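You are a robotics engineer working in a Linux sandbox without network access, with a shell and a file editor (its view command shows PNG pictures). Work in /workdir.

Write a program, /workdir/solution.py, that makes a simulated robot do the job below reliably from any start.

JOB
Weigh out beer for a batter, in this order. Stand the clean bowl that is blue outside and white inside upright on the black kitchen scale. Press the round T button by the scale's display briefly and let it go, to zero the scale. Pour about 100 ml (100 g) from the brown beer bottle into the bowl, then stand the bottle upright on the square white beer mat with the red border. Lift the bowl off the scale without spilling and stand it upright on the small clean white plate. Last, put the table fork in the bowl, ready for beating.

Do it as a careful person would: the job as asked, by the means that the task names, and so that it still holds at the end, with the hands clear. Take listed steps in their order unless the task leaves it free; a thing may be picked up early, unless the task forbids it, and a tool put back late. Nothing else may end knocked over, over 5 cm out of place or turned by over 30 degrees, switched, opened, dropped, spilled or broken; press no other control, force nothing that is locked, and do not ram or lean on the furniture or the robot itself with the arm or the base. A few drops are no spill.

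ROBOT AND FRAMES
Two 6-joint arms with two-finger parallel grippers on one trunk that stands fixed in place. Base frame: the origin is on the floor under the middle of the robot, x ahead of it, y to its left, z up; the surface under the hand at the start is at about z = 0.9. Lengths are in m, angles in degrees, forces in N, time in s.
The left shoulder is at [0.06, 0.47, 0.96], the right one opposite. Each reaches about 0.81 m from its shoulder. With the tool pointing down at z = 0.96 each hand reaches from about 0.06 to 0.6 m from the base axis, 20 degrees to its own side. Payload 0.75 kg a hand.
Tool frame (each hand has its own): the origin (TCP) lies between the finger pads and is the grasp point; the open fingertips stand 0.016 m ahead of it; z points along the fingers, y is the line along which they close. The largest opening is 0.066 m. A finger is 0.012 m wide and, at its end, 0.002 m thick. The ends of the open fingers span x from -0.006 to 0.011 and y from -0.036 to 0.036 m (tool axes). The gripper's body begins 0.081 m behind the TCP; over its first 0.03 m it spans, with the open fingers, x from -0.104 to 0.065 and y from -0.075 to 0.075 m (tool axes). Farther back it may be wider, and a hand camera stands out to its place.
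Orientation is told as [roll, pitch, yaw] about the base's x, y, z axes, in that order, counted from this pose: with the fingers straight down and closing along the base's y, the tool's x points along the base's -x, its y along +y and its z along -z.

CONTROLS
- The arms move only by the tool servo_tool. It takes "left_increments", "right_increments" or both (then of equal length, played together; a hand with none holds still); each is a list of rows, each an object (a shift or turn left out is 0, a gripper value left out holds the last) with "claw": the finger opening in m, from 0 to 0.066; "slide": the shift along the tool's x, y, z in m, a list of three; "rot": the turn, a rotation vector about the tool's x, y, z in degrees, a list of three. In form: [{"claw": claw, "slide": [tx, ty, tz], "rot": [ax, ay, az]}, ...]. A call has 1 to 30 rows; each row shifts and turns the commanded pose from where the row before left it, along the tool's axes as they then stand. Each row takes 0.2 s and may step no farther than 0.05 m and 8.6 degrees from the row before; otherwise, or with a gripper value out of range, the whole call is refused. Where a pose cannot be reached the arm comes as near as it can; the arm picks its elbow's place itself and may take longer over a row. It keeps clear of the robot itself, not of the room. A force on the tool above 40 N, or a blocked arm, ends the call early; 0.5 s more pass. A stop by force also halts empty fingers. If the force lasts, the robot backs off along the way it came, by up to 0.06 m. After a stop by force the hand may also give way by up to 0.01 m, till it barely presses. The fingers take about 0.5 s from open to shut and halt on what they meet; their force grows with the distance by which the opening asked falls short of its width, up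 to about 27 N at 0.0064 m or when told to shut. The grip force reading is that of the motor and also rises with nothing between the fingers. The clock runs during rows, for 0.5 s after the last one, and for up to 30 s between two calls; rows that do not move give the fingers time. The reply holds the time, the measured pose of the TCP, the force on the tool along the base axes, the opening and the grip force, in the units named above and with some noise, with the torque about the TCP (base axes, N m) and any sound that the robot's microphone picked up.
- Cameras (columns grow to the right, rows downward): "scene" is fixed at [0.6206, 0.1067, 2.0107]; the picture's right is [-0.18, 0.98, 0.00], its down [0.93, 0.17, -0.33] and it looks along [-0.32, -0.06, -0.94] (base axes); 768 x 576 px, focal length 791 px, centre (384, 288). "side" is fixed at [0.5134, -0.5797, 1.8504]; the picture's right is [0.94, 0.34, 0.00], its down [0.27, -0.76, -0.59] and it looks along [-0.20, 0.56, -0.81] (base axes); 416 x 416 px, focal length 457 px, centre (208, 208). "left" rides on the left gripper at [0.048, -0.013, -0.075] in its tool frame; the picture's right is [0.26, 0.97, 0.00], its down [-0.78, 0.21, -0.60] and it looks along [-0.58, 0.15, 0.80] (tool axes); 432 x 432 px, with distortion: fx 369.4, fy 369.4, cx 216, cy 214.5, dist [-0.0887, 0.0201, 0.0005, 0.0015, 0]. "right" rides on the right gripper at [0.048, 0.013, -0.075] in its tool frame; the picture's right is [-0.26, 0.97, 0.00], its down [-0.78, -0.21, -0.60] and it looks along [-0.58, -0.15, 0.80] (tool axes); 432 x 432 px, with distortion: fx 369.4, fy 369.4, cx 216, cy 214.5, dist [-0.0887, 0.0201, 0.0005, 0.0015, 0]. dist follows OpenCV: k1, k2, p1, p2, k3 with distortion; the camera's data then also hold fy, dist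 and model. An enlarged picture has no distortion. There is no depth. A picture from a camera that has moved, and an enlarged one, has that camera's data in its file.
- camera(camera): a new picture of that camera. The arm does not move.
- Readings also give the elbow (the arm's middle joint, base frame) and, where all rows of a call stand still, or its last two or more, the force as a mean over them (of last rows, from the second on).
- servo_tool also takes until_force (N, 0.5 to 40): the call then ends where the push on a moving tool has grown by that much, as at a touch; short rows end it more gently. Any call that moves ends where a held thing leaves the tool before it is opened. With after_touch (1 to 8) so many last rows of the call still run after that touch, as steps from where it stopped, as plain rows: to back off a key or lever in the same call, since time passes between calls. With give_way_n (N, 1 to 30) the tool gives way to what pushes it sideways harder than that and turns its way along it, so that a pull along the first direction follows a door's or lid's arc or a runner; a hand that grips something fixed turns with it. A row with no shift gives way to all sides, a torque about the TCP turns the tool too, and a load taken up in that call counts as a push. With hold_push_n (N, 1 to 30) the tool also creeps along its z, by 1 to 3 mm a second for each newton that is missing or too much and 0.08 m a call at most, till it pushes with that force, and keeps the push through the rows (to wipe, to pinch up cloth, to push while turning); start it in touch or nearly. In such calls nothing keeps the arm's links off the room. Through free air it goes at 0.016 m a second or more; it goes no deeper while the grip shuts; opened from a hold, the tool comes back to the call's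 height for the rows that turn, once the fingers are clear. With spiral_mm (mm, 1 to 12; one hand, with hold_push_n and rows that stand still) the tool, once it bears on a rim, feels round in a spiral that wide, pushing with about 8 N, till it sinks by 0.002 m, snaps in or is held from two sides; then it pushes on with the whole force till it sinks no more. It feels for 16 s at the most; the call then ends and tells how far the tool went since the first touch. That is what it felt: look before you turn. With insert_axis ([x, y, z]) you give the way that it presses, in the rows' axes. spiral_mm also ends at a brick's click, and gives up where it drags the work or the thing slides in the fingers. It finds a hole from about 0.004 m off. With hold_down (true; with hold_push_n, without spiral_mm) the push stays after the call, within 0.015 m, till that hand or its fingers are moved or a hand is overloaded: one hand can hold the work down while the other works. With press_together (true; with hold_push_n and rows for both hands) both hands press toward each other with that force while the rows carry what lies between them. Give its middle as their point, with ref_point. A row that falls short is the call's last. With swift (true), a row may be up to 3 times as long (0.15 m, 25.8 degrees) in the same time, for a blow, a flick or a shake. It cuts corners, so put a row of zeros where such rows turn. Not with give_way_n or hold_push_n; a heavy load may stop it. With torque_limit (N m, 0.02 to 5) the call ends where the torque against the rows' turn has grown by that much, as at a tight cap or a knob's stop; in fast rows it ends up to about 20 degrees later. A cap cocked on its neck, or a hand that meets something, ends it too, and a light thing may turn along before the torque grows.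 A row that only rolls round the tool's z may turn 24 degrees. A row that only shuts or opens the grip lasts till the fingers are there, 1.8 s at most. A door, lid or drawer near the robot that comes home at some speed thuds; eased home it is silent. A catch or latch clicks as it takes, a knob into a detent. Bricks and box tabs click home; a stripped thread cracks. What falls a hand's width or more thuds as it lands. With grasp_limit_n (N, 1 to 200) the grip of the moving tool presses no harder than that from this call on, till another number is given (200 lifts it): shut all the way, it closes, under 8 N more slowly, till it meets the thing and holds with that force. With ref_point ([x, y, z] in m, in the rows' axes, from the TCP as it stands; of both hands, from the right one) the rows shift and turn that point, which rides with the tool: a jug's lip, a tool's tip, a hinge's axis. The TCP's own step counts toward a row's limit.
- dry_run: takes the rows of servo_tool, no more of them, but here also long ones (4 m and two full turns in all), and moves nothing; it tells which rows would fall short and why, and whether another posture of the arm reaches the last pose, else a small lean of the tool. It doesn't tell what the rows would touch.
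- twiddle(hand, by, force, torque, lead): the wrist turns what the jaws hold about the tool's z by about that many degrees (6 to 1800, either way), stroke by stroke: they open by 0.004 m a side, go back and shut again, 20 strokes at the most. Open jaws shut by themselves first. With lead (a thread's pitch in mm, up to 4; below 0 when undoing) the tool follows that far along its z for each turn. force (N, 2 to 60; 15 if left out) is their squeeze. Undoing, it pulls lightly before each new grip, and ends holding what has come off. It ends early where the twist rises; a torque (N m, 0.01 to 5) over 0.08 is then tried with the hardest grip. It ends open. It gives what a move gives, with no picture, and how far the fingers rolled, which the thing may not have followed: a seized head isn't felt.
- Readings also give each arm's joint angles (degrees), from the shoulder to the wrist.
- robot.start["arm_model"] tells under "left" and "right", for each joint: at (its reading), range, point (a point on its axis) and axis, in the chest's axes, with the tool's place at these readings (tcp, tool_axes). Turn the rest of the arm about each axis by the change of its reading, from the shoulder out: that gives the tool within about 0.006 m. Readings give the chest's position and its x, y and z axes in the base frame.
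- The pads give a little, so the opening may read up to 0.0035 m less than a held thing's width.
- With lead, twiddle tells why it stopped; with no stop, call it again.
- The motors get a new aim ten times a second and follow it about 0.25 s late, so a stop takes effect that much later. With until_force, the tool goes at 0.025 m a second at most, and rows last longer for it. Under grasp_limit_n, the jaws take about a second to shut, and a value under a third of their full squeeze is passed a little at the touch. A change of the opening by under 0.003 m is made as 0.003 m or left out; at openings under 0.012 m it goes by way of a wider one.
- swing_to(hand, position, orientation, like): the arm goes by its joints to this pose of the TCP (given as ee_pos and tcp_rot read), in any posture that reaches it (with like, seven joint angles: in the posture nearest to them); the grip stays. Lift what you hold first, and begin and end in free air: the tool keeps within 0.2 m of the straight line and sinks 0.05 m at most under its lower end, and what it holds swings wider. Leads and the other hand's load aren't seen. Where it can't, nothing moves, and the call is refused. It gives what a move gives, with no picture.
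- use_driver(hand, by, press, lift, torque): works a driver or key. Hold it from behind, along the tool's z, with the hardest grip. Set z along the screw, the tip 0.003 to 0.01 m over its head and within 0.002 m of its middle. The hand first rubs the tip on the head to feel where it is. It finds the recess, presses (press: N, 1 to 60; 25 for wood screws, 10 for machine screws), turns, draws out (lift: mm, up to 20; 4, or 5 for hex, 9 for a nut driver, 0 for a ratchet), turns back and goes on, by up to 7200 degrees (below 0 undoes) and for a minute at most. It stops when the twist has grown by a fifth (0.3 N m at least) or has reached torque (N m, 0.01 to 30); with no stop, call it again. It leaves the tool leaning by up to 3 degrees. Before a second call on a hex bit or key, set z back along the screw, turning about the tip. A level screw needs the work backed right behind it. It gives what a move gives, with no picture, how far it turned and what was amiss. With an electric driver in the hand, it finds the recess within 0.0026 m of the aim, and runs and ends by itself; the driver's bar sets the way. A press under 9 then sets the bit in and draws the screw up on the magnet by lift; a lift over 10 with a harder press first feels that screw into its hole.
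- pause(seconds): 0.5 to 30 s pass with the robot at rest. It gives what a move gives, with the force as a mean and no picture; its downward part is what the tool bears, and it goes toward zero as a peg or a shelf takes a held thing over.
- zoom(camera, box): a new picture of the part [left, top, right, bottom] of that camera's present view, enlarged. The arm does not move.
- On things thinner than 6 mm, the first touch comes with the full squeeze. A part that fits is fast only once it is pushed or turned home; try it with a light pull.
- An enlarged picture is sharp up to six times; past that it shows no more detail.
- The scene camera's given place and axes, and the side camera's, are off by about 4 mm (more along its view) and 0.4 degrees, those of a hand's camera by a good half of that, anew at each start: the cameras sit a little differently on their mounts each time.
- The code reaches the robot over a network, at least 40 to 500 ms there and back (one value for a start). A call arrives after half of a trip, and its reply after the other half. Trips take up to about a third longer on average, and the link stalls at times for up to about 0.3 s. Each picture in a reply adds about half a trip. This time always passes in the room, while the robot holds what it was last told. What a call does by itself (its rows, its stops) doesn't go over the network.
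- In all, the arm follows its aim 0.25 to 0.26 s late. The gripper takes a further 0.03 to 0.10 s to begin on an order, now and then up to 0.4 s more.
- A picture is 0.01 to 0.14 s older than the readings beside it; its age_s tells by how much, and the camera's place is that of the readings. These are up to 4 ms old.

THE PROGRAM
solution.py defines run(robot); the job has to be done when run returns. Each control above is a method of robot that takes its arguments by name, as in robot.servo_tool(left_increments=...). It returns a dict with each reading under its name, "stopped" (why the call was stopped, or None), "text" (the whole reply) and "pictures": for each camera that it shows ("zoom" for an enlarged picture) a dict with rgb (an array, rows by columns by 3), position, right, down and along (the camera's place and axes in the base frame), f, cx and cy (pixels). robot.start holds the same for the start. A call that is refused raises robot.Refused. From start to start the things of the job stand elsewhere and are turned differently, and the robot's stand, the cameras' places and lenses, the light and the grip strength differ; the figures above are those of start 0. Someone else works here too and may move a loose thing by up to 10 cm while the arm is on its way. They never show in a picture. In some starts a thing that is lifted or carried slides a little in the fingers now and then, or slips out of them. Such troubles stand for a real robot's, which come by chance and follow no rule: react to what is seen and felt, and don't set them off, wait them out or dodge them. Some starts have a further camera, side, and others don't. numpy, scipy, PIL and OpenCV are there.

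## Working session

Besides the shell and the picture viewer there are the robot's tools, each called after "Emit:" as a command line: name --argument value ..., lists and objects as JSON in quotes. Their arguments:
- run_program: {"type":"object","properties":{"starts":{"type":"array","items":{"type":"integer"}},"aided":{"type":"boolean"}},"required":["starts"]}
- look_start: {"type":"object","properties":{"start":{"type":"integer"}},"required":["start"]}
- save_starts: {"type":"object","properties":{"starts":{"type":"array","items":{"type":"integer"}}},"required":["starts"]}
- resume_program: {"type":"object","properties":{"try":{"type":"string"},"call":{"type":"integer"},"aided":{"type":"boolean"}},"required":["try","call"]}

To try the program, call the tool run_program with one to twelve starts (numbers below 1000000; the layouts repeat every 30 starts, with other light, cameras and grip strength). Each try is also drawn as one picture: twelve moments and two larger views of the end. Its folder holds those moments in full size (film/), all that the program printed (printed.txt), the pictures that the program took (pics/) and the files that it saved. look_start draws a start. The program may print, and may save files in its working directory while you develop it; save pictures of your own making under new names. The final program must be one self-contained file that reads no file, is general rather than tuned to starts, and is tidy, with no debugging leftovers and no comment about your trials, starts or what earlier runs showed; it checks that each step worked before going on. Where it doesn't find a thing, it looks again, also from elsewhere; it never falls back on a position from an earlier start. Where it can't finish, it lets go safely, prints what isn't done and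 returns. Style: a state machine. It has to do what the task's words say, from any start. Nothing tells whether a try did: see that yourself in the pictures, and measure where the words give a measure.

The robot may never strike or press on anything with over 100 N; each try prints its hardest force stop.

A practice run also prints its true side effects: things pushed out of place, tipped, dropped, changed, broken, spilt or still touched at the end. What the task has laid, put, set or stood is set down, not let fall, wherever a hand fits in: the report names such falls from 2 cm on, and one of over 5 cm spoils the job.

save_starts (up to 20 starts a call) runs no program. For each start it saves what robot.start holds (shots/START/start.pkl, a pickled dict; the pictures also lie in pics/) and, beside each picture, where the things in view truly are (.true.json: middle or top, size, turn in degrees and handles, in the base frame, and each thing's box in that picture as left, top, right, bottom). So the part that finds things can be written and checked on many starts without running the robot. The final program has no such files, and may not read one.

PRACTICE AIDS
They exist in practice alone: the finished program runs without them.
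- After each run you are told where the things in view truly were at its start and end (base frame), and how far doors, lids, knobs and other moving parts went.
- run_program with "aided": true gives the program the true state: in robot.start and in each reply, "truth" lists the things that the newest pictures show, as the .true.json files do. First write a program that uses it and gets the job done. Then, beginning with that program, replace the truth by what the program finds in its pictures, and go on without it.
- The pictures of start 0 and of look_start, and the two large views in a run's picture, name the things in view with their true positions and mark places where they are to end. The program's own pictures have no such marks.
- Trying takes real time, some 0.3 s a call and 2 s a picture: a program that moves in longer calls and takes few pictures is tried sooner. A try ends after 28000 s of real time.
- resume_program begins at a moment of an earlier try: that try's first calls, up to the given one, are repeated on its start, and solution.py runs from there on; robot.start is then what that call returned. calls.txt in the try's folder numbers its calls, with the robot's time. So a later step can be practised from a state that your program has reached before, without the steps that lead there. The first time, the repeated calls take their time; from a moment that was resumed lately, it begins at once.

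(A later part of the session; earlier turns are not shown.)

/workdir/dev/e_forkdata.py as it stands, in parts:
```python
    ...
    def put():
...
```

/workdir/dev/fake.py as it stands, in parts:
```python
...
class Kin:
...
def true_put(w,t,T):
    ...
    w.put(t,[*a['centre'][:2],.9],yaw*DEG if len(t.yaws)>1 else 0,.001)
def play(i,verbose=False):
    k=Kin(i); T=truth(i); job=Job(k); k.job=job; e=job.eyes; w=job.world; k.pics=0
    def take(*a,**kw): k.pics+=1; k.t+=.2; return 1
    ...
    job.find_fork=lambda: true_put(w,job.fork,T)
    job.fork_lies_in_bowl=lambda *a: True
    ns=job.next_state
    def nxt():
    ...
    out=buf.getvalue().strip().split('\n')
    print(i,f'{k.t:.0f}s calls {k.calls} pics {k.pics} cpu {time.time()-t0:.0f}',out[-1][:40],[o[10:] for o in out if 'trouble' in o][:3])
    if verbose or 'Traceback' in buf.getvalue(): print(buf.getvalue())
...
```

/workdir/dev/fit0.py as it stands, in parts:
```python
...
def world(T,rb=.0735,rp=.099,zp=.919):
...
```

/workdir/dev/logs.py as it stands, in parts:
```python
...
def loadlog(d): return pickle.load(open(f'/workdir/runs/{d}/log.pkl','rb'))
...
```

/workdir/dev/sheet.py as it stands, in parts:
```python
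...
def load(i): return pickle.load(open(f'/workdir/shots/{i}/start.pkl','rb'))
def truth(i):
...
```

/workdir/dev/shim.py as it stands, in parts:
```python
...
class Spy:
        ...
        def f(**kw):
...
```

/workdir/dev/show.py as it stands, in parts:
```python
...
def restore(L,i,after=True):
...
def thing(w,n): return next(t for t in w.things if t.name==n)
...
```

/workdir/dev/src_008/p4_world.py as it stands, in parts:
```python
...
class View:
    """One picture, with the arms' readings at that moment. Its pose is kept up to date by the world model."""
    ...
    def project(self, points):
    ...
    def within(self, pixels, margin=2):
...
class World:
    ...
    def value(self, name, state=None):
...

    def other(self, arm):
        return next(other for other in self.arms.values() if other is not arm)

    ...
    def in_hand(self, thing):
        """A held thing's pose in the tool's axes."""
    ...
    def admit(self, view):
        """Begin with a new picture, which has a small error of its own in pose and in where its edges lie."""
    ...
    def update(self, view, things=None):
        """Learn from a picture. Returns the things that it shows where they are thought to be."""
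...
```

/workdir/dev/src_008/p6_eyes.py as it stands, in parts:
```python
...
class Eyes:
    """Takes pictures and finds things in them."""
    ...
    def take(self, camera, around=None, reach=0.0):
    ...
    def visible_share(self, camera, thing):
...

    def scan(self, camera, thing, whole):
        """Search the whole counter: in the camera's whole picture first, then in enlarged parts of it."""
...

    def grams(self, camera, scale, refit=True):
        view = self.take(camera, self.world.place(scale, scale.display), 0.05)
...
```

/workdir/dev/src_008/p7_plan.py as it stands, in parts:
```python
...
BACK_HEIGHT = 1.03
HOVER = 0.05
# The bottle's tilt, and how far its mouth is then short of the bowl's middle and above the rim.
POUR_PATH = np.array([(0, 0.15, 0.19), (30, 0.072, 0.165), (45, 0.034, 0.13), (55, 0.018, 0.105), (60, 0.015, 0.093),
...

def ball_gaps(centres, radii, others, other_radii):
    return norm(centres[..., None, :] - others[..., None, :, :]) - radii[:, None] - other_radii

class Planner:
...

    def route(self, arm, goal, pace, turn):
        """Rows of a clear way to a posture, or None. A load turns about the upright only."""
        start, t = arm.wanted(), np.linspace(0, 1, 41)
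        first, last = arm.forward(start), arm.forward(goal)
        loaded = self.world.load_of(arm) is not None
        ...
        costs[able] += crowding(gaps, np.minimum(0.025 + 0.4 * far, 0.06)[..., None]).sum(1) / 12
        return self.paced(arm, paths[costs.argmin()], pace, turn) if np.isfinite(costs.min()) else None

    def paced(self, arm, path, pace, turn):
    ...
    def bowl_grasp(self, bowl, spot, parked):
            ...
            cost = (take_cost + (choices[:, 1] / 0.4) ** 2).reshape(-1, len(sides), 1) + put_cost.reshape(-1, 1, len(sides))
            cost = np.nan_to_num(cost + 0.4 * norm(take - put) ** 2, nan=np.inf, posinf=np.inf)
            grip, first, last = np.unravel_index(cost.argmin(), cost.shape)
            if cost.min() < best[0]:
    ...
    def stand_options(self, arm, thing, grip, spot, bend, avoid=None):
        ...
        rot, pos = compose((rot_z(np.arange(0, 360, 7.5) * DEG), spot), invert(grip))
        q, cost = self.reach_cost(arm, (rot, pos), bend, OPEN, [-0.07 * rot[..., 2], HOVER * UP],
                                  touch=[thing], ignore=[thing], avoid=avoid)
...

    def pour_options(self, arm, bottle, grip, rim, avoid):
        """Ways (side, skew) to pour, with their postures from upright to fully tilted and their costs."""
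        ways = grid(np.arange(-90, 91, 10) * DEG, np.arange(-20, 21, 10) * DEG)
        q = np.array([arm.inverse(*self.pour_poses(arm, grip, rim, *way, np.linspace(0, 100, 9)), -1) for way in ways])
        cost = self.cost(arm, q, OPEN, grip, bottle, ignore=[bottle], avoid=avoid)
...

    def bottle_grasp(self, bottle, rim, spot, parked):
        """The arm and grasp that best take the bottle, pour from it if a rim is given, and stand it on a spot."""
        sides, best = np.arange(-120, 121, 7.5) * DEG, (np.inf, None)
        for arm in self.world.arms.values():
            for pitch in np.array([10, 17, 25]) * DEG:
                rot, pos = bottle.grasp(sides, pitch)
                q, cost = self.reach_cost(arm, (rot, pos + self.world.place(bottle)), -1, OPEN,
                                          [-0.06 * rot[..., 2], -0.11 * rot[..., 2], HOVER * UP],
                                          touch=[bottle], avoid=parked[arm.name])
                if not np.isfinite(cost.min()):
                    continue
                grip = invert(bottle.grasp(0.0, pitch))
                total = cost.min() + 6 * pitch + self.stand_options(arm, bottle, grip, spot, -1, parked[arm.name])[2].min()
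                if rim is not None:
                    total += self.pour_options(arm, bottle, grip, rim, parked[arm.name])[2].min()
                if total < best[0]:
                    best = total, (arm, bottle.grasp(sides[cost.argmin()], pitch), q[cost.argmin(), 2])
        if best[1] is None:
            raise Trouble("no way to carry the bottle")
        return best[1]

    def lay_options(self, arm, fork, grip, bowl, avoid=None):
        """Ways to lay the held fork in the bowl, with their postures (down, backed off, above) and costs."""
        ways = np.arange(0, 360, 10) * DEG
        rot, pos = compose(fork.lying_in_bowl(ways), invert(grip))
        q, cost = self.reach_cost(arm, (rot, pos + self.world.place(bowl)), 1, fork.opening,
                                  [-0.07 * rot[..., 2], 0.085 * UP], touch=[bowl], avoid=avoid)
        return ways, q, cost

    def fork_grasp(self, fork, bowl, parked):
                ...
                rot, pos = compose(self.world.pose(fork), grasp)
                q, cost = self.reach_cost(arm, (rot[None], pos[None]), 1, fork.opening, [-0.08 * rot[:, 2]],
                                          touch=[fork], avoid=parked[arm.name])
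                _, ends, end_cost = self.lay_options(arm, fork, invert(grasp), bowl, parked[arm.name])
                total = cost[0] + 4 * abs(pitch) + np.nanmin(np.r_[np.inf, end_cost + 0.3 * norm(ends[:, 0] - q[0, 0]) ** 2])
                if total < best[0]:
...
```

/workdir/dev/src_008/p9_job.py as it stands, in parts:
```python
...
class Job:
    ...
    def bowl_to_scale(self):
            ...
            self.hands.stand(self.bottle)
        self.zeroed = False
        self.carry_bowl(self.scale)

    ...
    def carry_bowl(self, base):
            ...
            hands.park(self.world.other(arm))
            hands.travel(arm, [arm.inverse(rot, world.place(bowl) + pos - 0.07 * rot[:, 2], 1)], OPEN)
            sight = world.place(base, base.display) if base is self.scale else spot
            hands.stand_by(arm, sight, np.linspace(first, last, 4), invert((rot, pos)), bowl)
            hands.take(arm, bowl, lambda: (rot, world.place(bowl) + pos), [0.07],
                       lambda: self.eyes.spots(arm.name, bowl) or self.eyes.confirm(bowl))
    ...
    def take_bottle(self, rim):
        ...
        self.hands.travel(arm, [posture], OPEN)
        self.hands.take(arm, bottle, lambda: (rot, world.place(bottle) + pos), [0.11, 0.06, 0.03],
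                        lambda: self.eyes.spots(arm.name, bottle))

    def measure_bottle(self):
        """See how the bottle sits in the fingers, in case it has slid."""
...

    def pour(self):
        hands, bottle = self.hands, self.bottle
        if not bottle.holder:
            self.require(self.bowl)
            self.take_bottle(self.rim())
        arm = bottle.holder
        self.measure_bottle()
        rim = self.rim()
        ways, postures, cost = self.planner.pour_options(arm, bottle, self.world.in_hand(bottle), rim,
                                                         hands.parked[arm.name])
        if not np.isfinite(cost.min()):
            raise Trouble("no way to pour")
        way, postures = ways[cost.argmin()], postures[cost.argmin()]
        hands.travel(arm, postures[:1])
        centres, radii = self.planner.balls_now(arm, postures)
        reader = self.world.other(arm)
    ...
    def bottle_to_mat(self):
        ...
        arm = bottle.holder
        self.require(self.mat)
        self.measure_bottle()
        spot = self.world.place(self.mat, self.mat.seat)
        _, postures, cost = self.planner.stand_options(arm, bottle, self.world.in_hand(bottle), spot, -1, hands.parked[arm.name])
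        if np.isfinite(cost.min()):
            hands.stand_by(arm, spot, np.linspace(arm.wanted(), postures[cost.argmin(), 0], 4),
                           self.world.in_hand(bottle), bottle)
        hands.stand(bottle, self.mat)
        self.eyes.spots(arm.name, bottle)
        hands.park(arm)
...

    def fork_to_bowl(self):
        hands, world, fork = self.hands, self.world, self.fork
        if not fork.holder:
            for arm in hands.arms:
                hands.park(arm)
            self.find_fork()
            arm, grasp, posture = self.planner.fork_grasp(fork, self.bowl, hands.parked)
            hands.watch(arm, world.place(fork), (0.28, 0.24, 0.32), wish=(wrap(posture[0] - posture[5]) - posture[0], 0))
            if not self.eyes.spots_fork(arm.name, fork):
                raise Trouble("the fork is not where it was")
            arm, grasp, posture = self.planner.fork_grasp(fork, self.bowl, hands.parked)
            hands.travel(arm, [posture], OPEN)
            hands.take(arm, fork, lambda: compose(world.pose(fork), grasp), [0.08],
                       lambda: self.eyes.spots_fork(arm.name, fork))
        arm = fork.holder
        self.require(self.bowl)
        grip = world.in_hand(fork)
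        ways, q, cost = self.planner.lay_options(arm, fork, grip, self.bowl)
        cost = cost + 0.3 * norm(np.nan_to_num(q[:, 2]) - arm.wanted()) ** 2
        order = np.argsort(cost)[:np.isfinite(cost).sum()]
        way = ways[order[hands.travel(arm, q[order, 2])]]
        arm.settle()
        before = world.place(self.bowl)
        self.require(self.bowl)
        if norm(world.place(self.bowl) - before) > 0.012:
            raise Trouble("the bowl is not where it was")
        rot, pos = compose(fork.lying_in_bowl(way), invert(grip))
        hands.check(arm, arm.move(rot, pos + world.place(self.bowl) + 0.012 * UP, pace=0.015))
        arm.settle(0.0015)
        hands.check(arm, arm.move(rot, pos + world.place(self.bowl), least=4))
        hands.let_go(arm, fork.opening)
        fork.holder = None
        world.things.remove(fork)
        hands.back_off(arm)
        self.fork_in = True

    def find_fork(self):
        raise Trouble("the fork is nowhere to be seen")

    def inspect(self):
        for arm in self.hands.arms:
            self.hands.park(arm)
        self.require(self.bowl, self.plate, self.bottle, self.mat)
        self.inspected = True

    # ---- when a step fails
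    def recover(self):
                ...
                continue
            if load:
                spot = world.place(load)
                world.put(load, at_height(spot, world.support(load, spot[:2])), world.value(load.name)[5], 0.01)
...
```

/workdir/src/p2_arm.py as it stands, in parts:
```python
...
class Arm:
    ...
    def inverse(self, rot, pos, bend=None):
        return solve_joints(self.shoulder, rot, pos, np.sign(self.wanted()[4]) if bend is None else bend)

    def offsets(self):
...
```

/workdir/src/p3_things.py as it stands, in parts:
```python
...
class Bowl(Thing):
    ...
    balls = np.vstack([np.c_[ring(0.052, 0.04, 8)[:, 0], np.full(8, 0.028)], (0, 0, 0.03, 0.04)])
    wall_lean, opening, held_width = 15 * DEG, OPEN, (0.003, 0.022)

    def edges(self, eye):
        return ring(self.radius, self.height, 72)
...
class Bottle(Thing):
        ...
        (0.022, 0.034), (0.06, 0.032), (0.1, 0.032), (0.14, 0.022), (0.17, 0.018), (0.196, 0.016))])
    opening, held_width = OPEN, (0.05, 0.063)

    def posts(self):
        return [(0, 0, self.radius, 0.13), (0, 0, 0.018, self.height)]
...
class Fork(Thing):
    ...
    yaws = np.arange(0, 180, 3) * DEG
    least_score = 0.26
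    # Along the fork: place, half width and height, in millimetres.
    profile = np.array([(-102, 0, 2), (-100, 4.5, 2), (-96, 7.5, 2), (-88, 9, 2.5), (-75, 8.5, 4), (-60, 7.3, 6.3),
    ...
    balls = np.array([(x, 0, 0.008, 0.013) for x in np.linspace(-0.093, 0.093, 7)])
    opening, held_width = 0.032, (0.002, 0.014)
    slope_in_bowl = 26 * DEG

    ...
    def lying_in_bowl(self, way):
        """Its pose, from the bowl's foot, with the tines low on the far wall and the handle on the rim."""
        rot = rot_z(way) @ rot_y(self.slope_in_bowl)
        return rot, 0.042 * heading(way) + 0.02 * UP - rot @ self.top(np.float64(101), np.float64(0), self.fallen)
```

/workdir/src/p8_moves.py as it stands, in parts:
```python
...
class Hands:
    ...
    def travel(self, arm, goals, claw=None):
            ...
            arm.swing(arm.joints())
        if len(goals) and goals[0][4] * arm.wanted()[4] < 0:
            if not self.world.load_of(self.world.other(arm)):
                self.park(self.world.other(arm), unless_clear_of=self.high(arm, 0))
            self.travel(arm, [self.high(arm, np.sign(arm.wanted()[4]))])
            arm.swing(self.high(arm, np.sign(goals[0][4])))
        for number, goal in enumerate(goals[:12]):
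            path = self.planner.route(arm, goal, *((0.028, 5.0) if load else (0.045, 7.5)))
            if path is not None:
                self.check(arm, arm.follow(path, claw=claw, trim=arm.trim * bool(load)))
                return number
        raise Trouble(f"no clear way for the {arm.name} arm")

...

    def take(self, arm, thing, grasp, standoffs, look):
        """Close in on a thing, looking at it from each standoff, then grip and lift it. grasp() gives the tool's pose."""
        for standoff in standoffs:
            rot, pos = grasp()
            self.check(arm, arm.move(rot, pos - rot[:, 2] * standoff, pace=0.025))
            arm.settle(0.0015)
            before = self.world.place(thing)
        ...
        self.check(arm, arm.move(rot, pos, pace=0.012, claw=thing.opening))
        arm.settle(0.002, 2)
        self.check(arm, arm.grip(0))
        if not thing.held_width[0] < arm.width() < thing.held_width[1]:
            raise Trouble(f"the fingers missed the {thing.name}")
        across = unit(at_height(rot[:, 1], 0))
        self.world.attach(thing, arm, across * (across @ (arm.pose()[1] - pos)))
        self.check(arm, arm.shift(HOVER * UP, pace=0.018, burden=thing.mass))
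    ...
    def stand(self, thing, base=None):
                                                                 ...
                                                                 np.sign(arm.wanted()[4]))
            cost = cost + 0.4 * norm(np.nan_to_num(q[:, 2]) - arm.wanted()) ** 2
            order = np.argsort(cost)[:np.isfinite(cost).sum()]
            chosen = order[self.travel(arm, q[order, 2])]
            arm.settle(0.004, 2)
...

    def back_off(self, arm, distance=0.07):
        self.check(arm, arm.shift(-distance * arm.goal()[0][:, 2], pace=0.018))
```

```bash
cd /workdir; export OMP_NUM_THREADS=1 OPENBLAS_NUM_THREADS=1; python3 - <<'E'
def sub(path,*pairs):
    s=open(path).read()
    for a,b in pairs:
        assert s.count(a)==1,(path,a,s.count(a))
        s=s.replace(a,b)
    open(path,'w').write(s)
open('dev/ed.py','w').write('''def sub(path,*pairs):
    path='/workdir/src/'+path if '/' not in path else path
    s=open(path).read()
    for a,b in pairs:
        assert s.count(a)==1,(path,a,s.count(a))
        s=s.replace(a,b)
    open(path,'w').write(s)
def cut(path,start,end,new):
    path='/workdir/src/'+path if '/' not in path else path
    s=open(path).read(); assert s.count(start)==1,(start,s.count(start)); a=s.index(start); b=s.index(end,a+1) if end else len(s)
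    open(path,'w').write(s[:a]+new+s[b:])
''')
import sys; sys.path.insert(0,'dev')
from ed import *
sub('p3_things.py',
('    least_score = 0.26\n','    least_score = 0.32\n'),
('''    opening, held_width = 0.032, (0.002, 0.014)
''','''    opening, held_width = 0.032, (0.002, 0.012)
    standoffs, run_in = np.array([(0.09, 0, -0.11)]), 0.035
'''),
('''    wall_lean, opening, held_width = 15 * DEG, OPEN, (0.003, 0.022)
''','''    wall_lean, opening, held_width = 15 * DEG, OPEN, (0.003, 0.022)
    standoffs, run_in = np.array([(0, 0, -0.07)]), 0.07
'''),
('''    opening, held_width = OPEN, (0.05, 0.063)
''','''    opening, held_width = OPEN, (0.05, 0.063)
    standoffs, run_in = np.array([(0, 0, -0.11), (0, 0, -0.06), (0, 0, -0.03)]), 0.03
'''),
('''        """Its pose, from the bowl's foot, with the tines low on the far wall and the handle on the rim."""
        rot = rot_z(way) @ rot_y(self.slope_in_bowl)
        return rot, 0.042 * heading(way) + 0.02 * UP - rot @ self.top(np.float64(101), np.float64(0), self.fallen)
''','''        """Its pose, from the bowl's foot, with the tines low at the far wall and the handle just over the rim."""
        return rot_z(way) @ rot_y(self.slope_in_bowl), 0.061 * UP - 0.054 * heading(way)
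'''))
sub('p6_eyes.py',
('''    def grams(self''','''    def fork_pose(self, view, fork, centre, reach):
        """The score and pose of what looks most like the fork on the counter round a place."""
        lines = Lines(view, centre)
        guesses = lines.guesses(fork, centre[:2] - reach, centre[:2] + reach)
        return max((lines.best_pose(fork.looks(side), guesses) for side in {False, fork.fallen}), key=lambda found: found[0])

    def spots_fork(self, camera, fork, place=None):
        """Look closely for the fork round a place, or round where it is thought to be."""
        place = self.world.place(fork) if place is None else place
        view = self.take(camera, *((place, 0.14) if camera in self.fixed else ()))
        score, pose = self.fork_pose(view, fork, place, 0.16)
        if score > fork.least_score:
            self.world.put(fork, at_height(pose, COUNTER), pose[2])
        return score > fork.least_score

    def scan_for_fork(self, camera, fork, centre):
        score, pose = self.fork_pose(self.take(camera, centre, 0.24), fork, centre, np.array([0.19, 0.28]))
        return score > 0.75 * fork.least_score and self.spots_fork(camera, fork, at_height(pose, COUNTER))

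    def fork_is_in(self, camera, fork, bowl):
        """Whether the fork's handle leans out of the bowl, whichever way."""
        foot = self.world.place(bowl)
        lines = Lines(self.take(camera, foot + bowl.height * UP, 0.16), foot)
        yaw, along, aside = grid(np.arange(0, 360, 2.5) * DEG, np.arange(-0.062, -0.044, 0.004), np.arange(-0.02, 0.021, 0.004)).T
        places = foot + along[:, None] * heading(yaw) + aside[:, None] * heading(yaw + np.pi / 2)
        return max(lines.best_pose(fork.looks(side), np.c_[places[:, :2], yaw], foot[2] + 0.052, fork.slope_in_bowl, False)[0]
                   for side in {False, fork.fallen})

    def grams(self'''))
E
cat > dev/t32.py <<'E'
from show import *
for s in (0,2,5):
    L=loadlog(f'008_start{s}')
    for i,e in enumerate(L[:-1]):
        if e['r'].get('pictures') and ('inspect' in e['tag'] or 'fork_to' in e['tag']) and e['extra'] and not e['extra']['things'].get('fork',(0,0,0))[2]:
            link,w=restore(L,i); v=View(e['kw']['camera'],pic(e),w.arms); w.admit(v); b=thing(w,'bowl')
            if not v.within(v.project(w.place(b)),60): continue
            ey=Eyes.__new__(Eyes); ey.world=w; ey.take=lambda *a: v; t0=time.time()
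            print(s,i,e['tag'],f'{1000*norm(w.place(b)-v.pose[1])/v.focal[0]:.2f}mm',round(ey.fork_is_in(0,Fork(),b),2),round(time.time()-t0,1))
E
python3 dev/t32.py
```

```text
0 207 camera scene fork_to_bowl 1.49mm 0.16 0.2
0 208 zoom scene fork_to_bowl 0.95mm 0.14 0.2
0 210 camera side fork_to_bowl 2.20mm 0.18 0.2
0 211 zoom side fork_to_bowl 1.37mm 0.21 0.2
0 240 camera right inspect 0.91mm 0.58 0.2
0 242 zoom scene inspect 0.74mm 0.47 0.2
0 243 zoom scene inspect 0.73mm 0.49 0.2
0 246 zoom scene inspect 0.54mm 0.45 0.2
2 344 camera scene fork_to_bowl 1.79mm 0.24 0.2
2 345 zoom scene fork_to_bowl 0.96mm 0.18 0.2
2 346 zoom scene fork_to_bowl 0.50mm 0.17 0.2
2 347 camera side fork_to_bowl 3.48mm 0.36 0.2
2 348 zoom side fork_to_bowl 1.29mm 0.24 0.2
2 378 camera right inspect 0.90mm 0.64 0.2
2 380 zoom scene inspect 0.74mm 0.51 0.2
2 381 zoom scene inspect 0.72mm 0.51 0.2
2 384 zoom scene inspect 0.54mm 0.47 0.2
5 199 camera scene fork_to_bowl 1.49mm 0.23 0.2
5 200 zoom scene fork_to_bowl 0.99mm 0.19 0.2
5 202 camera side fork_to_bowl 3.41mm 0.34 0.2
5 203 zoom side fork_to_bowl 1.26mm 0.27 0.2
5 226 camera right inspect 0.89mm 0.57 0.2
5 228 zoom scene inspect 0.74mm 0.52 0.2
5 229 zoom scene inspect 0.72mm 0.57 0.2
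5 232 zoom scene inspect 0.53mm 0.55 0.2
```

```bash
cd /workdir; export OMP_NUM_THREADS=1 OPENBLAS_NUM_THREADS=1; python3 - <<'E'
import sys; sys.path.insert(0,'dev')
from ed import *
sub('p6_eyes.py',('''        return max(lines.best_pose(fork.looks(side), np.c_[places[:, :2], yaw], foot[2] + 0.052, fork.slope_in_bowl, False)[0]
                   for side in {False, fork.fallen})
''','''        return any(lines.best_pose(fork.looks(side), np.c_[places[:, :2], yaw], foot[2] + 0.052, fork.slope_in_bowl,
                                   tines_count=False)[0] > fork.least_score for side in {False, fork.fallen})
'''))
sub('p4_world.py',('''    def other(self, arm):''','''    def loosen_grip(self, thing, slide, pivot):
        """A held thing may have slid along the pads, or turned about the line between them."""
        rot, pos = thing.grip_pose
        ways = np.array([np.r_[slide * rot[:, 0], 0, 0, 0], np.r_[slide * rot[:, 2], 0, 0, 0],
                         pivot * np.r_[np.cross(rot[:, 1], self.value(thing.name)[:3] - pos), rot[:2, 1], 0]])
        self.cov[np.ix_(*[self.blocks[thing.name]] * 2)] += ways.T @ ways

    def other(self, arm):'''))
cut('p8_moves.py','    def take(self','        arm.settle(0.002, 2)\n        self.check(arm, arm.grip(0))','''    def take(self, arm, thing, grasp, look):
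        """Close in on a thing, looking at it from each standoff, then grip and lift it. grasp() gives the tool's pose."""
        def go(offset, **options):
            rot, pos = grasp()
            if norm(pos + rot @ offset - arm.goal()[1]) > 0.001:
                self.check(arm, arm.move(rot, pos + rot @ offset, **options))

        for standoff in thing.standoffs:
            go(standoff, pace=0.025)
            arm.settle(0.003)
            rot, pos = grasp()
            if not look() or norm(grasp()[1] - pos) > 0.015 or norm(rot_log(grasp()[0] @ rot.T)) > 10 * DEG:
                raise Trouble(f"the {thing.name} is not where it was")
        go(-thing.run_in * UP, pace=0.025)
        arm.settle(0.0015)
        go(np.zeros(3), pace=0.012, claw=thing.opening)
''')
sub('p8_moves.py',('''        across = unit(at_height(rot[:, 1], 0))
''','''        rot, pos = grasp()
        across = unit(at_height(rot[:, 1], 0))
'''))
sub('p7_plan.py',('''fork.opening, [-0.08 * rot[:, 2]],
                                          touch=[fork]''','''fork.opening,
                                          [rot @ fork.standoffs[0]], touch=[fork]'''),
('''[-0.06 * rot[..., 2], -0.11 * rot[..., 2], HOVER * UP]''','''[rot @ bottle.standoffs[1], rot @ bottle.standoffs[0], HOVER * UP]'''))
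sub('p9_job.py',
('''lambda: (rot, world.place(bowl) + pos), [0.07],''','''lambda: (rot, world.place(bowl) + pos),'''),
('''world.place(bowl) + pos - 0.07 * rot[:, 2], 1)''','''world.place(bowl) + pos + rot @ bowl.standoffs[0], 1)'''),
('''lambda: (rot, world.place(bottle) + pos), [0.11, 0.06, 0.03],
                        lambda''','''lambda: (rot, world.place(bottle) + pos), lambda'''),
('''        self.zeroed = False
        self.carry_bowl(self.scale)''','''        self.zeroed = self.grams > 0
        self.carry_bowl(self.scale)'''),
('''        arm = bottle.holder
        self.measure_bottle()
        rim = self.rim()''','''        arm, rim = bottle.holder, self.rim()'''),
('''        self.require(self.bowl)
        self.measure_bottle()
''','''        self.require(self.bowl)
        self.eyes.measure_held(bottle)
'''),
('''        self.require(self.mat)
        self.measure_bottle()
''','''        self.require(self.mat)
'''),
('''            if load:
                spot = world.place(load)''','''            if load is self.fork:
                load.holder, load.fallen = None, True
            elif load:
                spot = world.place(load)'''),
('''        self.require(self.bowl, self.plate, self.bottle, self.mat)
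        self.inspected = True
''','''        self.require(self.bowl, self.plate, self.bottle, self.mat)
        self.inspected = True
'''))
cut('p9_job.py','    def measure_bottle','    def pour(self)','')
cut('p9_job.py','    def fork_to_bowl','    def inspect','''    def fork_to_bowl(self):
        hands, world, fork = self.hands, self.world, self.fork
        if not fork.holder:
            for arm in hands.arms:
                hands.park(arm)
            if fork.fallen and self.fork_is_in():
                return
            self.find_fork()
            arm, grasp, posture = self.planner.fork_grasp(fork, self.bowl, hands.parked)
            hands.travel(arm, [posture], OPEN)
            hands.take(arm, fork, lambda: compose(world.pose(fork), grasp), lambda: self.eyes.spots_fork(arm.name, fork))
        arm = fork.holder
        self.require(self.bowl)
        grip, foot = world.in_hand(fork), world.place(self.bowl)
        ways, q, cost = self.planner.lay_options(arm, fork, grip, self.bowl)
        order = ranked(cost + 0.3 * norm(q[:, 2] - arm.wanted()) ** 2)
        way = ways[order[hands.travel(arm, q[order, 2])]]
        self.require(self.bowl)
        if norm(world.place(self.bowl) - foot) > 0.012:
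            raise Trouble("the bowl is not where it was")
        rot, pos = compose(fork.lying_in_bowl(way), invert(grip))
        hands.check(arm, arm.move(rot, pos + world.place(self.bowl) + 0.012 * UP, pace=0.02))
        arm.settle(0.002)
        hands.check(arm, arm.move(rot, pos + world.place(self.bowl), least=3))
        hands.let_go(arm, fork.opening)
        fork.holder, fork.fallen = None, True
        hands.back_off(arm)
        hands.park(arm)
        if not self.fork_is_in():
            raise Trouble("the fork is not to be seen in the bowl")

    def fork_is_in(self):
        self.require(self.bowl)
        self.fork_in = any(self.eyes.fork_is_in(camera, self.fork, self.bowl) for camera in self.eyes.fixed)
        if not self.fork_in:
            arm = self.world.arms["right"]
            self.hands.watch(arm, self.rim(), (0.3, 0.26, 0.35))
            self.fork_in = self.eyes.fork_is_in(arm.name, self.fork, self.bowl)
            self.hands.park(arm)
        return self.fork_in

    def find_fork(self):
        """Look along the counter, first round where the fork last was or round the bowl; then with the hands."""
        world, fork = self.world, self.fork
        first = world.place(fork if fork in world.things else self.bowl)[1]
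        centres = sorted(grid([self.planner.back - 0.2], np.arange(-0.5, 0.51, 0.2), [COUNTER]),
                         key=lambda centre: abs(centre[1] - first))
        if any(self.eyes.scan_for_fork(camera, fork, centre) for camera in self.eyes.fixed for centre in centres):
            return
        for centre in centres:
            arm = world.arms["left" if centre[1] > 0 else "right"]
            self.hands.park(world.other(arm))
            for wish in ((0, 0), (1.2, 0)):
                self.hands.watch(arm, centre, (0.27, 0.23, 0.31), wish=wish)
                if self.eyes.spots_fork(arm.name, fork, centre):
                    return
        raise Trouble("the fork is nowhere to be seen")

''')
sub('p6_eyes.py',('''    def scan(self, camera, thing, whole):''','''    def measure_held(self, thing):
        """See how a thing sits in the fingers, in case it has slid."""
        world = self.world
        world.loosen_grip(thing, 0.003, 3 * DEG)
        for camera in self.fixed + [world.other(thing.holder).name]:
            if self.visible_share(camera, thing) > 0.5:
                around = world.place(thing, 0.6 * thing.height * UP), 0.14
                world.update(self.take(camera, *around[:2 * (camera in self.fixed)]), [thing])

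    def scan(self, camera, thing, whole):'''))
sub('p7_plan.py',('''def ball_gaps(''','''def ranked(costs):
    """The numbers of the options that are possible at all, the cheapest first."""
    return np.argsort(costs)[:np.isfinite(costs).sum()]


def ball_gaps('''))
sub('p8_moves.py',('''            cost = cost + 0.4 * norm(np.nan_to_num(q[:, 2]) - arm.wanted()) ** 2
            order = np.argsort(cost)[:np.isfinite(cost).sum()]
''','''            order = ranked(cost + 0.4 * norm(q[:, 2] - arm.wanted()) ** 2)
'''))
sub('p9_job.py',('''        if np.isfinite(cost.min()):
            hands.stand_by(arm, spot, np.linspace(arm.wanted(), postures[cost.argmin(), 0], 4),
                           self.world.in_hand(bottle), bottle)
''','''        if np.isfinite(cost.min()):
            hands.stand_by(arm, spot, np.linspace(arm.wanted(), postures[cost.argmin(), 0], 4),
                           self.world.in_hand(bottle), bottle)
        self.eyes.measure_held(bottle)
'''))
sub('/workdir/dev/fake.py',("    job.fork_lies_in_bowl=lambda *a: True\n","    e.fork_is_in=lambda *a: True; e.measure_held=lambda t: take()\n"))
E
python3 dev/fake.py 'range(30)'
```

```text
0 361s calls 159 pics 75 cpu 5 Done: 98 g of beer, bottle on the mat, b []
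1 356s calls 162 pics 75 cpu 4 Done: 98 g of beer, bottle on the mat, b []
2 377s calls 167 pics 76 cpu 4 Done: 99 g of beer, bottle on the mat, b []
3 370s calls 163 pics 74 cpu 4 Done: 97 g of beer, bottle on the mat, b []
4 354s calls 161 pics 75 cpu 5 Done: 99 g of beer, bottle on the mat, b []
5 352s calls 163 pics 75 cpu 4 Done: 98 g of beer, bottle on the mat, b []
6 388s calls 167 pics 75 cpu 4 Done: 99 g of beer, bottle on the mat, b []
7 356s calls 159 pics 73 cpu 4 Done: 97 g of beer, bottle on the mat, b []
8 373s calls 164 pics 75 cpu 4 Done: 98 g of beer, bottle on the mat, b []
9 368s calls 163 pics 75 cpu 4 Done: 98 g of beer, bottle on the mat, b []
10 158s calls 63 pics 88 cpu 3 Not done: beer poured; bottle on the mat ['trouble: no way to carry the bottle', 'trouble: no way to carry the bottle', 'trouble: no way to carry the bottle']
11 382s calls 162 pics 82 cpu 5 Done: 99 g of beer, bottle on the mat, b ['trouble: no clear way for the left arm']
12 389s calls 167 pics 73 cpu 4 Done: 98 g of beer, bottle on the mat, b []
13 359s calls 161 pics 75 cpu 4 Done: 98 g of beer, bottle on the mat, b []
14 356s calls 160 pics 75 cpu 5 Done: 99 g of beer, bottle on the mat, b []
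15 351s calls 153 pics 75 cpu 4 Done: 98 g of beer, bottle on the mat, b []
16 356s calls 155 pics 74 cpu 4 Done: 98 g of beer, bottle on the mat, b []
17 369s calls 156 pics 73 cpu 4 Done: 96 g of beer, bottle on the mat, b []
18 355s calls 163 pics 75 cpu 5 Done: 98 g of beer, bottle on the mat, b []
19 360s calls 156 pics 75 cpu 5 Done: 98 g of beer, bottle on the mat, b []
20 358s calls 159 pics 76 cpu 4 Done: 100 g of beer, bottle on the mat,  []
21 319s calls 142 pics 112 cpu 4 Not done: bowl on the plate; fork in the ['trouble: no clear way for the right arm', 'trouble: no clear way for the right arm', 'trouble: no clear way for the right arm']
22 361s calls 158 pics 75 cpu 5 Done: 98 g of beer, bottle on the mat, b []
23 381s calls 164 pics 75 cpu 5 Done: 98 g of beer, bottle on the mat, b []
24 368s calls 163 pics 76 cpu 5 Done: 99 g of beer, bottle on the mat, b []
25 347s calls 156 pics 75 cpu 5 Done: 98 g of beer, bottle on the mat, b []
26 374s calls 168 pics 76 cpu 5 Done: 100 g of beer, bottle on the mat,  []
27 363s calls 160 pics 76 cpu 4 Done: 99 g of beer, bottle on the mat, b []
28 361s calls 160 pics 75 cpu 4 Done: 98 g of beer, bottle on the mat, b []
29 374s calls 166 pics 74 cpu 5 Done: 97 g of beer, bottle on the mat, b []
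```

```bash
cd /workdir; export OMP_NUM_THREADS=1 OPENBLAS_NUM_THREADS=1; cat > dev/t33.py <<'E'
from fake import *
import fake
def explain(k):
    pass
i=int(sys.argv[1])
orig=Hands.travel; n=[0]
def travel(self,arm,goals,claw=None):
    try: return orig(self,arm,goals,claw)
    except Trouble as t:
        if n[0]<1:
            n[0]+=1; P=self.planner; w=self.world
            print('FAIL',[f.name for f in traceback.extract_stack()][-5:-1],arm.name,'from',(arm.wanted()/DEG).round(),arm.goal()[1],'other',(w.other(arm).wanted()/DEG).round(),w.other(arm).goal()[1],file=sys.stderr)
            print({t.name:w.place(t).round(3).tolist() for t in w.things},'back',P.back,len(goals),file=sys.stderr)
            names=['counter','back']+[t.name for t in w.things if not t.holder]+['mast','own','other']
            print('start gaps',dict(zip(names,P.gaps(arm,*P.balls_now(arm)).round(3))),file=sys.stderr)
            for g in goals[:3]: print('goal',(g/DEG).round(),arm.forward(g)[1],dict(zip(names,P.gaps(arm,*P.balls_now(arm,g)).round(3))),file=sys.stderr)
        raise
Hands.travel=travel
k=play(i); print('\n'.join(k.notes[:4]))
E
python3 dev/t33.py 21 2>&1 | sed 's/np.float64//g'; python3 dev/t33.py 11 2>&1 | sed 's/np.float64//g'
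cat > dev/t34.py <<'E'
from fake import *
k=Kin(10); T=truth(10); job=Job(k); w=job.world
for t in (job.plate,job.scale,job.mat,job.bottle): true_put(w,t,T)
w.put(job.bowl,w.place(job.scale,job.scale.seat)); P=job.planner; P.back=max(w.place(job.scale)[0]+.125,w.place(job.bottle)[0]+.05)
b=job.bottle; arm=w.arms['left']; av=job.hands.parked['left']; sides=np.arange(-120,121,7.5)*DEG
for pitch in np.array([0,10,17,25,32,40])*DEG:
    rot,pos=b.grasp(sides,pitch); q,c=P.reach_cost(arm,(rot,pos+w.place(b)),-1,OPEN,[rot@b.standoffs[1],rot@b.standoffs[0],HOVER*UP],touch=[b],avoid=av)
    grip=invert(b.grasp(0.,pitch)); print(round(pitch/DEG),'take',c.min().round(1),'pour',P.pour_options(arm,b,grip,job.rim(),av)[2].min().round(1),end=' ')
    for bend in(-1,1):
        _,q,c=P.stand_options(arm,b,grip,w.place(job.mat),bend,av); s=strain(q); print('stand',c.min().round(1),'strain',s.min().round(1),(q[s.argmin()]/DEG).round()[:2].tolist(),end=' ')
    print()
E
python3 dev/t34.py
```

```text
FAIL ['run', 'bowl_to_plate', 'carry_bowl', 'stand'] right from [ 46.  24.  64.  -0.  77. -89.] [ 0.4279 -0.0889  1.0249] other [-91.  16.  78.  41.  67. -48.] [ 0.172  -0.0419  1.0663]
{'plate': [0.47, -0.24, 0.9], 'scale': [0.46, -0.04, 0.9], 'mat': [0.343, 0.337, 0.9], 'bowl': [0.479, -0.038, 1.006], 'bottle': [0.34, 0.341, 0.902]} back 0.6030000000000001 0
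start gaps {'counter': (0.096), 'back': (0.067), 'plate': (0.106), 'scale': (0.078), 'mat': (0.295), 'bottle': (0.296), 'mast': (0.382), 'own': (0.276), 'other': (0.121)}
21 319s calls 142 pics 112 cpu 4 Not done: bowl on the plate; fork in the ['trouble: no clear way for the right arm', 'trouble: no clear way for the right arm', 'trouble: no clear way for the right arm']
bowl_g:l [ -43   -2  120  -23   34 -113] 0.1s
press_:r [51 19 69 -3 82 16] 0.0s
bottle:l [-56   9 123 -67 -53  43] 0.1s
bowl_g:r [ 46  25  73   0  68 -89] 0.1s
FAIL ['run', 'bowl_to_scale', 'carry_bowl', 'park'] left from [-56.  26.  64.  10.  73. 106.] [0.3912 0.0396 1.0184] other [ 85.  -2.  96. -27.  78.  34.] [ 0.1842 -0.1047  1.0632]
{'plate': [0.42, -0.24, 0.9], 'scale': [0.41, -0.04, 0.9], 'mat': [0.29, 0.372, 0.9], 'bowl': [0.428, -0.036, 0.918], 'bottle': [0.455, 0.165, 0.9]} back 0.5349999999999999 1
start gaps {'counter': (0.116), 'back': (0.142), 'plate': (0.188), 'scale': (0.106), 'mat': (0.124), 'bowl': (0.052), 'bottle': (0.068), 'mast': (0.352), 'own': (0.28), 'other': (0.077)}
goal [ 61.  -8.  71.   0. 117.   1.] [0.2001 0.7199 1.2   ] {'counter': (0.137), 'back': (0.354), 'plate': (0.622), 'scale': (0.423), 'mat': (0.124), 'bowl': (0.478), 'bottle': (0.394), 'mast': (0.388), 'own': (0.198), 'other': (0.453)}
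11 382s calls 162 pics 82 cpu 5 Done: 99 g of beer, bottle on the mat, b ['trouble: no clear way for the left arm']
bowl_g:l [-49 -11 125  10  46 109] 0.1s
press_:r [56 13 78 -3 79 17] 0.0s
bottle:l [ -1   7 126  86 -72 -47] 0.3s
bowl_g:r [ 58  24  74 -11  71 -44] 0.1s
0 take 2.5 pour 2.3 stand inf strain inf [[-89.0, -20.0, 175.0, -89.0, -89.0, 25.0], [-131.0, -14.0, 171.0, -129.0, -105.0, 18.0]] stand 3.6 strain 0.3 [[38.0, 1.0, 153.0, -69.0, 100.0, 156.0], [54.0, 5.0, 146.0, -55.0, 108.0, 157.0]] 
10 take 0.1 pour 3.6 stand inf strain inf [[-86.0, -38.0, 172.0, -95.0, -80.0, 47.0], [-129.0, -34.0, 167.0, -126.0, -110.0, 37.0]] stand 0.3 strain 0.1 [[40.0, -13.0, 157.0, -70.0, 92.0, 145.0], [59.0, -10.0, 150.0, -55.0, 104.0, 148.0]] 
17 take 0.1 pour 5.3 stand inf strain inf [[-82.0, -46.0, 169.0, -100.0, -74.0, 59.0], [-126.0, -44.0, 164.0, -124.0, -110.0, 48.0]] stand 0.1 strain 0.0 [[38.0, -19.0, 155.0, -67.0, 88.0, 138.0], [57.0, -17.0, 148.0, -54.0, 103.0, 140.0]] 
25 take 2.6 pour 9.1 stand inf strain inf [[-75.0, -50.0, 165.0, -108.0, -67.0, 73.0], [-119.0, -51.0, 159.0, -124.0, -107.0, 61.0]] stand 0.0 strain 0.0 [[35.0, -25.0, 153.0, -63.0, 84.0, 129.0], [54.0, -24.0, 145.0, -52.0, 101.0, 132.0]] 
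32 take inf pour inf stand 2.3 strain 2.2 [[31.0, -35.0, 154.0, 119.0, -76.0, -64.0], [54.0, -36.0, 146.0, 129.0, -98.0, -60.0]] stand 0.0 strain 0.0 [[-73.0, -32.0, 152.0, 60.0, 78.0, -118.0], [-93.0, -32.0, 144.0, 51.0, 98.0, -122.0]] 
40 take inf pour inf stand 1.0 strain 0.4 [[1.0, -59.0, 158.0, 144.0, -41.0, -130.0], [50.0, -70.0, 151.0, 131.0, -88.0, -103.0]] stand 0.0 strain 0.0 [[-66.0, -40.0, 152.0, 54.0, 69.0, -101.0], [-89.0, -43.0, 144.0, 48.0, 94.0, -107.0]] 
```

```bash
cd /workdir; export OMP_NUM_THREADS=1 OPENBLAS_NUM_THREADS=1; python3 - <<'E'
import sys; sys.path.insert(0,'dev')
from ed import *
sub('p7_plan.py',
('''    def route(self, arm, goal, pace, turn):
        """Rows of a clear way to a posture, or None. A load turns about the upright only."""
        start, t = arm.wanted(), np.linspace(0, 1, 41)
''','''    def route(self, arm, start, goal):
        """Rows of a clear way between two postures, or None. A load turns about the upright only."""
        t = np.linspace(0, 1, 41)
'''),
('''        return self.paced(arm, paths[costs.argmin()], pace, turn) if np.isfinite(costs.min()) else None
''','''        if not np.isfinite(costs.min()):
            return None
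        return self.paced(arm, paths[costs.argmin()], *((0.028, 5.0) if loaded else (0.043, 7.3)))

    def detour(self, arm, start, goal):
        """Rows of a clear way with a stop in free space near one of its ends, or None."""
        yaw, *shift = grid(np.array([-40, 0, 40]) * DEG, [-0.12, 0, 0.08], [-0.12, 0, 0.12], [0.04, 0.12, 0.2]).T
        stops = np.vstack([arm.inverse(rot_z(yaw) @ rot, pos + np.transpose(shift))
                           for rot, pos in map(arm.forward, (start, goal))])
        stops = stops[np.isfinite(strain(stops[:, None]))]
        costs = strain(stops[:, None]) + crowding(self.gaps(arm, *self.balls_now(arm, stops)), 0.06)
        for stop in stops[ranked(costs + norm(stops - start) + norm(stops - goal))[:30]]:
            legs = self.route(arm, start, stop), self.route(arm, stop, goal)
            if all(leg is not None for leg in legs):
                return np.vstack(legs)
        return None
'''),
('''[-0.07 * rot[..., 2], HOVER * UP],''','''[-BACK_OFF * rot[..., 2], HOVER * UP],'''),
('''[-0.07 * rot[..., 2], 0.085 * UP]''','''[-BACK_OFF * rot[..., 2], 0.075 * UP]'''),
('''HOVER = 0.05
''','''HOVER, BACK_OFF = 0.05, 0.06
'''),
('''def ranked(costs):''','''def distance_cost(first, second):
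    """Cost of going from one posture to another."""
    return np.nan_to_num(0.4 * norm(first - second) ** 2, nan=np.inf, posinf=np.inf)


def ranked(costs):'''),
('''            cost = np.nan_to_num(cost + 0.4 * norm(take - put) ** 2, nan=np.inf, posinf=np.inf)
''','''            cost = cost + distance_cost(take, put)
'''),
('''np.nanmin(np.r_[np.inf, end_cost + 0.3 * norm(ends[:, 0] - q[0, 0]) ** 2])''','''(end_cost + distance_cost(ends[:, 0], q[0, 0])).min()'''),
('''    def pour_options(self, arm, bottle, grip, rim, avoid):''','''    def pour_options(self, arm, bottle, grip, rim, bend, avoid):'''),
('''np.linspace(0, 100, 9)), -1) for way''','''np.linspace(0, 100, 9)), bend) for way'''),
)
cut('p7_plan.py','    def bottle_grasp','    def lay_options','''    def bottle_grasp(self, bottle, rim, spot, parked):
        """The arm and grasp that best take the bottle, pour from it if a rim is given, and stand it on a spot.

        If no grasp serves for both, the bottle will have to be put back after pouring and taken anew.
        """
        sides, best = np.arange(-120, 121, 7.5) * DEG, (np.inf, None)
        for arm in self.world.arms.values():
            avoid = parked[arm.name]
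            for bend, pitch in grid([-1, 1], np.array([10, 17, 25]) * DEG):
                rot, pos = bottle.grasp(sides, pitch)
                q, cost = self.reach_cost(arm, (rot, pos + self.world.place(bottle)), bend, OPEN,
                                          [rot @ bottle.standoffs[1], rot @ bottle.standoffs[0], HOVER * UP],
                                          touch=[bottle], avoid=avoid)
                if not np.isfinite(cost.min()):
                    continue
                grip = invert(bottle.grasp(0.0, pitch))
                _, ends, onward = self.stand_options(arm, bottle, grip, spot, bend, avoid)
                if rim is not None:
                    _, pours, pour_cost = self.pour_options(arm, bottle, grip, rim, bend, avoid)
                    onward = (onward + distance_cost(pours[:, :1], ends[:, 0])).min(1)
                    ends, onward = pours, pour_cost + np.minimum(onward, 25)
                cost = cost + 6 * pitch + (onward + distance_cost(q[:, :1], ends[:, 0])).min(1)
                if cost.min() < best[0]:
                    best = cost.min(), (arm, bottle.grasp(sides[cost.argmin()], pitch), q[cost.argmin(), 2])
        if best[1] is None:
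            raise Trouble("no way to carry the bottle")
        return best[1]

''')
sub('p8_moves.py',
('''        for number, goal in enumerate(goals[:12]):
            path = self.planner.route(arm, goal, *((0.028, 5.0) if load else (0.045, 7.5)))
            if path is not None:
                self.check(arm, arm.follow(path, claw=claw, trim=arm.trim * bool(load)))
                return number
''','''        for find_way, count in ((self.planner.route, 12), (self.planner.detour, 2)):
            for number, goal in enumerate(goals[:count]):
                path = find_way(arm, arm.wanted(), goal)
                if path is not None:
                    self.check(arm, arm.follow(path, claw=claw, trim=arm.trim * bool(load)))
                    return number
'''),
('''cost + 0.4 * norm(q[:, 2] - arm.wanted()) ** 2)''','''cost + distance_cost(q[:, 2], arm.wanted()))'''),
('''    def back_off(self, arm, distance=0.07):
        self.check(arm, arm.shift(-distance * arm.goal()[0][:, 2], pace=0.018))''','''    def back_off(self, arm):
        self.check(arm, arm.shift(-BACK_OFF * arm.goal()[0][:, 2], pace=0.018))'''))
sub('p2_arm.py',('''np.sign(self.wanted()[4]) if bend is None else bend)
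''','''self.bend() if bend is None else bend)

    def bend(self):
        return np.sign(self.wanted()[4])
'''))
sub('p8_moves.py',('''spot,
                                                                 np.sign(arm.wanted()[4]))''','''spot, arm.bend())'''),
('''self.high(arm, np.sign(arm.wanted()[4]))''','''self.high(arm, arm.bend())'''),('goals[0][4] * arm.wanted()[4] < 0','goals[0][4] * arm.bend() < 0'))
sub('p9_job.py',('''cost + 0.3 * norm(q[:, 2] - arm.wanted()) ** 2)''','''cost + distance_cost(q[:, 2], arm.wanted()))'''),
('''self.world.in_hand(bottle), rim,
                                                         hands.parked[arm.name])
        if not np.isfinite(cost.min()):
            raise Trouble("no way to pour")
        way, postures = ways[cost.argmin()], postures[cost.argmin()]
        hands.travel(arm, postures[:1])
''','''self.world.in_hand(bottle), rim, arm.bend(),
                                                         hands.parked[arm.name])
        order = ranked(cost + distance_cost(postures[:, 0], arm.wanted()))
        chosen = order[hands.travel(arm, postures[order, 0])]
        way, postures = ways[chosen], postures[chosen]
'''),
('''spot, -1, hands.parked[arm.name])
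        if np.isfinite(cost.min()):
            hands.stand_by(arm, spot, np.linspace(arm.wanted(), postures[cost.argmin(), 0], 4),
                           self.world.in_hand(bottle), bottle)
''','''spot, arm.bend(),
                                                       hands.parked[arm.name])
        cost = cost + distance_cost(postures[:, 2], arm.wanted())
        if not np.isfinite(cost.min()):
            hands.stand(bottle)
            return
        hands.stand_by(arm, spot, np.linspace(arm.wanted(), postures[cost.argmin(), 0], 4), self.world.in_hand(bottle), bottle)
'''))
sub('/workdir/dev/fake.py',("def play(i,verbose=False):\n    k=Kin(i); T=truth(i);","""def shuffled(T,seed):
    import copy; T=copy.deepcopy(T); g=np.random.default_rng(seed); Rr={'cereal bowl':.078,'beer bottle':.035,'beer mat':.06,'side plate':.1,'table fork':.02}
    sc=np.array((T.get('kitchen scale') or dict(centre=np.array(T['side plate']['centre'])+(-.01,.2,0)))['centre']); T['kitchen scale']=dict(centre=sc,yaw=-90)
    while True:
        n=g.choice(list(Rr),p=(.3,.3,.2,.1,.1)); c=np.array(T[n]['centre'])+g.uniform(.05,.1)*heading(g.uniform(0,7))
        if not sc[0]-.18+Rr[n]<c[0]<sc[0]+.16-Rr[n]: continue
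        if norm(np.maximum(np.abs(c-sc)[:2]-(.11,.085),0))<Rr[n]: continue
        if any(norm((c-T[m]['centre'])[:2])<Rr[n]+Rr[m] for m in Rr if m!=n): continue
        T[n]['centre']=c; print(n,c.round(2),end=' '); return T
def play(i,verbose=False):
    k=Kin(i%30); T=truth(i%30)
    if i>=30: T=shuffled(T,i)
   """),("    print(i,f'{k.t:.0f}s","    if 'trouble' in buf.getvalue() or i<30 or 'Done' not in out[-1] or len(out)>8: print(i,' '.join(n[:8]+('-' if n.split('[')[1].split()[4][0]=='-' else '+') for n in k.notes if n[:3]=='bot'),len(out),f'{k.t:.0f}s"))
E
python3 dev/fake.py 'range(30)' | cut -c1-150
```

```text
0 bottle:l+ 10 348s calls 161 pics 74 cpu 4 Done: 99 g of beer, bottle on the mat, b []
1 bottle:l+ 10 352s calls 164 pics 74 cpu 4 Done: 99 g of beer, bottle on the mat, b []
2 bottle:l+ 10 369s calls 163 pics 73 cpu 5 Done: 99 g of beer, bottle on the mat, b []
3 bottle:l+ 10 360s calls 158 pics 72 cpu 4 Done: 97 g of beer, bottle on the mat, b []
4 bottle:l+ 10 360s calls 159 pics 73 cpu 5 Done: 98 g of beer, bottle on the mat, b []
5 bottle:l+ 10 343s calls 163 pics 74 cpu 5 Done: 99 g of beer, bottle on the mat, b []
6 bottle:l+ 10 371s calls 164 pics 73 cpu 4 Done: 98 g of beer, bottle on the mat, b []
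7 bottle:l+ 10 341s calls 157 pics 73 cpu 4 Done: 98 g of beer, bottle on the mat, b []
8 bottle:l+ 10 366s calls 163 pics 74 cpu 4 Done: 99 g of beer, bottle on the mat, b []
9 bottle:l+ 10 349s calls 162 pics 73 cpu 4 Done: 98 g of beer, bottle on the mat, b []
10 bottle:l+ 10 344s calls 161 pics 73 cpu 4 Done: 98 g of beer, bottle on the mat, b []
11 bottle:l+ 10 341s calls 156 pics 73 cpu 4 Done: 98 g of beer, bottle on the mat, b []
12 bottle:l+ 10 370s calls 162 pics 73 cpu 5 Done: 98 g of beer, bottle on the mat, b []
13 bottle:l+ 10 343s calls 160 pics 73 cpu 4 Done: 98 g of beer, bottle on the mat, b []
14 bottle:l+ 10 365s calls 159 pics 73 cpu 5 Done: 98 g of beer, bottle on the mat, b []
15 bottle:l+ 10 333s calls 153 pics 73 cpu 4 Done: 98 g of beer, bottle on the mat, b []
16 bottle:l+ 10 343s calls 152 pics 73 cpu 4 Done: 98 g of beer, bottle on the mat, b []
17 bottle:l+ 10 352s calls 154 pics 73 cpu 4 Done: 99 g of beer, bottle on the mat, b []
18 bottle:l+ 10 344s calls 161 pics 73 cpu 4 Done: 98 g of beer, bottle on the mat, b []
19 bottle:l+ 10 337s calls 154 pics 74 cpu 4 Done: 99 g of beer, bottle on the mat, b []
20 bottle:l+ 10 336s calls 154 pics 73 cpu 4 Done: 98 g of beer, bottle on the mat, b []
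21 bottle:l+ 19 314s calls 140 pics 111 cpu 3 Not done: bowl on the plate; fork in the ['trouble: no clear way for the right arm', 'trouble: no clear 
22 bottle:l+ 10 346s calls 160 pics 74 cpu 4 Done: 99 g of beer, bottle on the mat, b []
23 bottle:l+ 10 366s calls 162 pics 73 cpu 5 Done: 98 g of beer, bottle on the mat, b []
24 bottle:l+ 10 348s calls 162 pics 74 cpu 5 Done: 99 g of beer, bottle on the mat, b []
25 bottle:l+ 10 338s calls 155 pics 73 cpu 5 Done: 98 g of beer, bottle on the mat, b []
26 bottle:l+ 10 367s calls 166 pics 74 cpu 5 Done: 99 g of beer, bottle on the mat, b []
27 bottle:l+ 10 344s calls 158 pics 73 cpu 4 Done: 99 g of beer, bottle on the mat, b []
28 bottle:l+ 10 347s calls 163 pics 73 cpu 4 Done: 98 g of beer, bottle on the mat, b []
29 bottle:l+ 10 365s calls 161 pics 72 cpu 5 Done: 96 g of beer, bottle on the mat, b []
```

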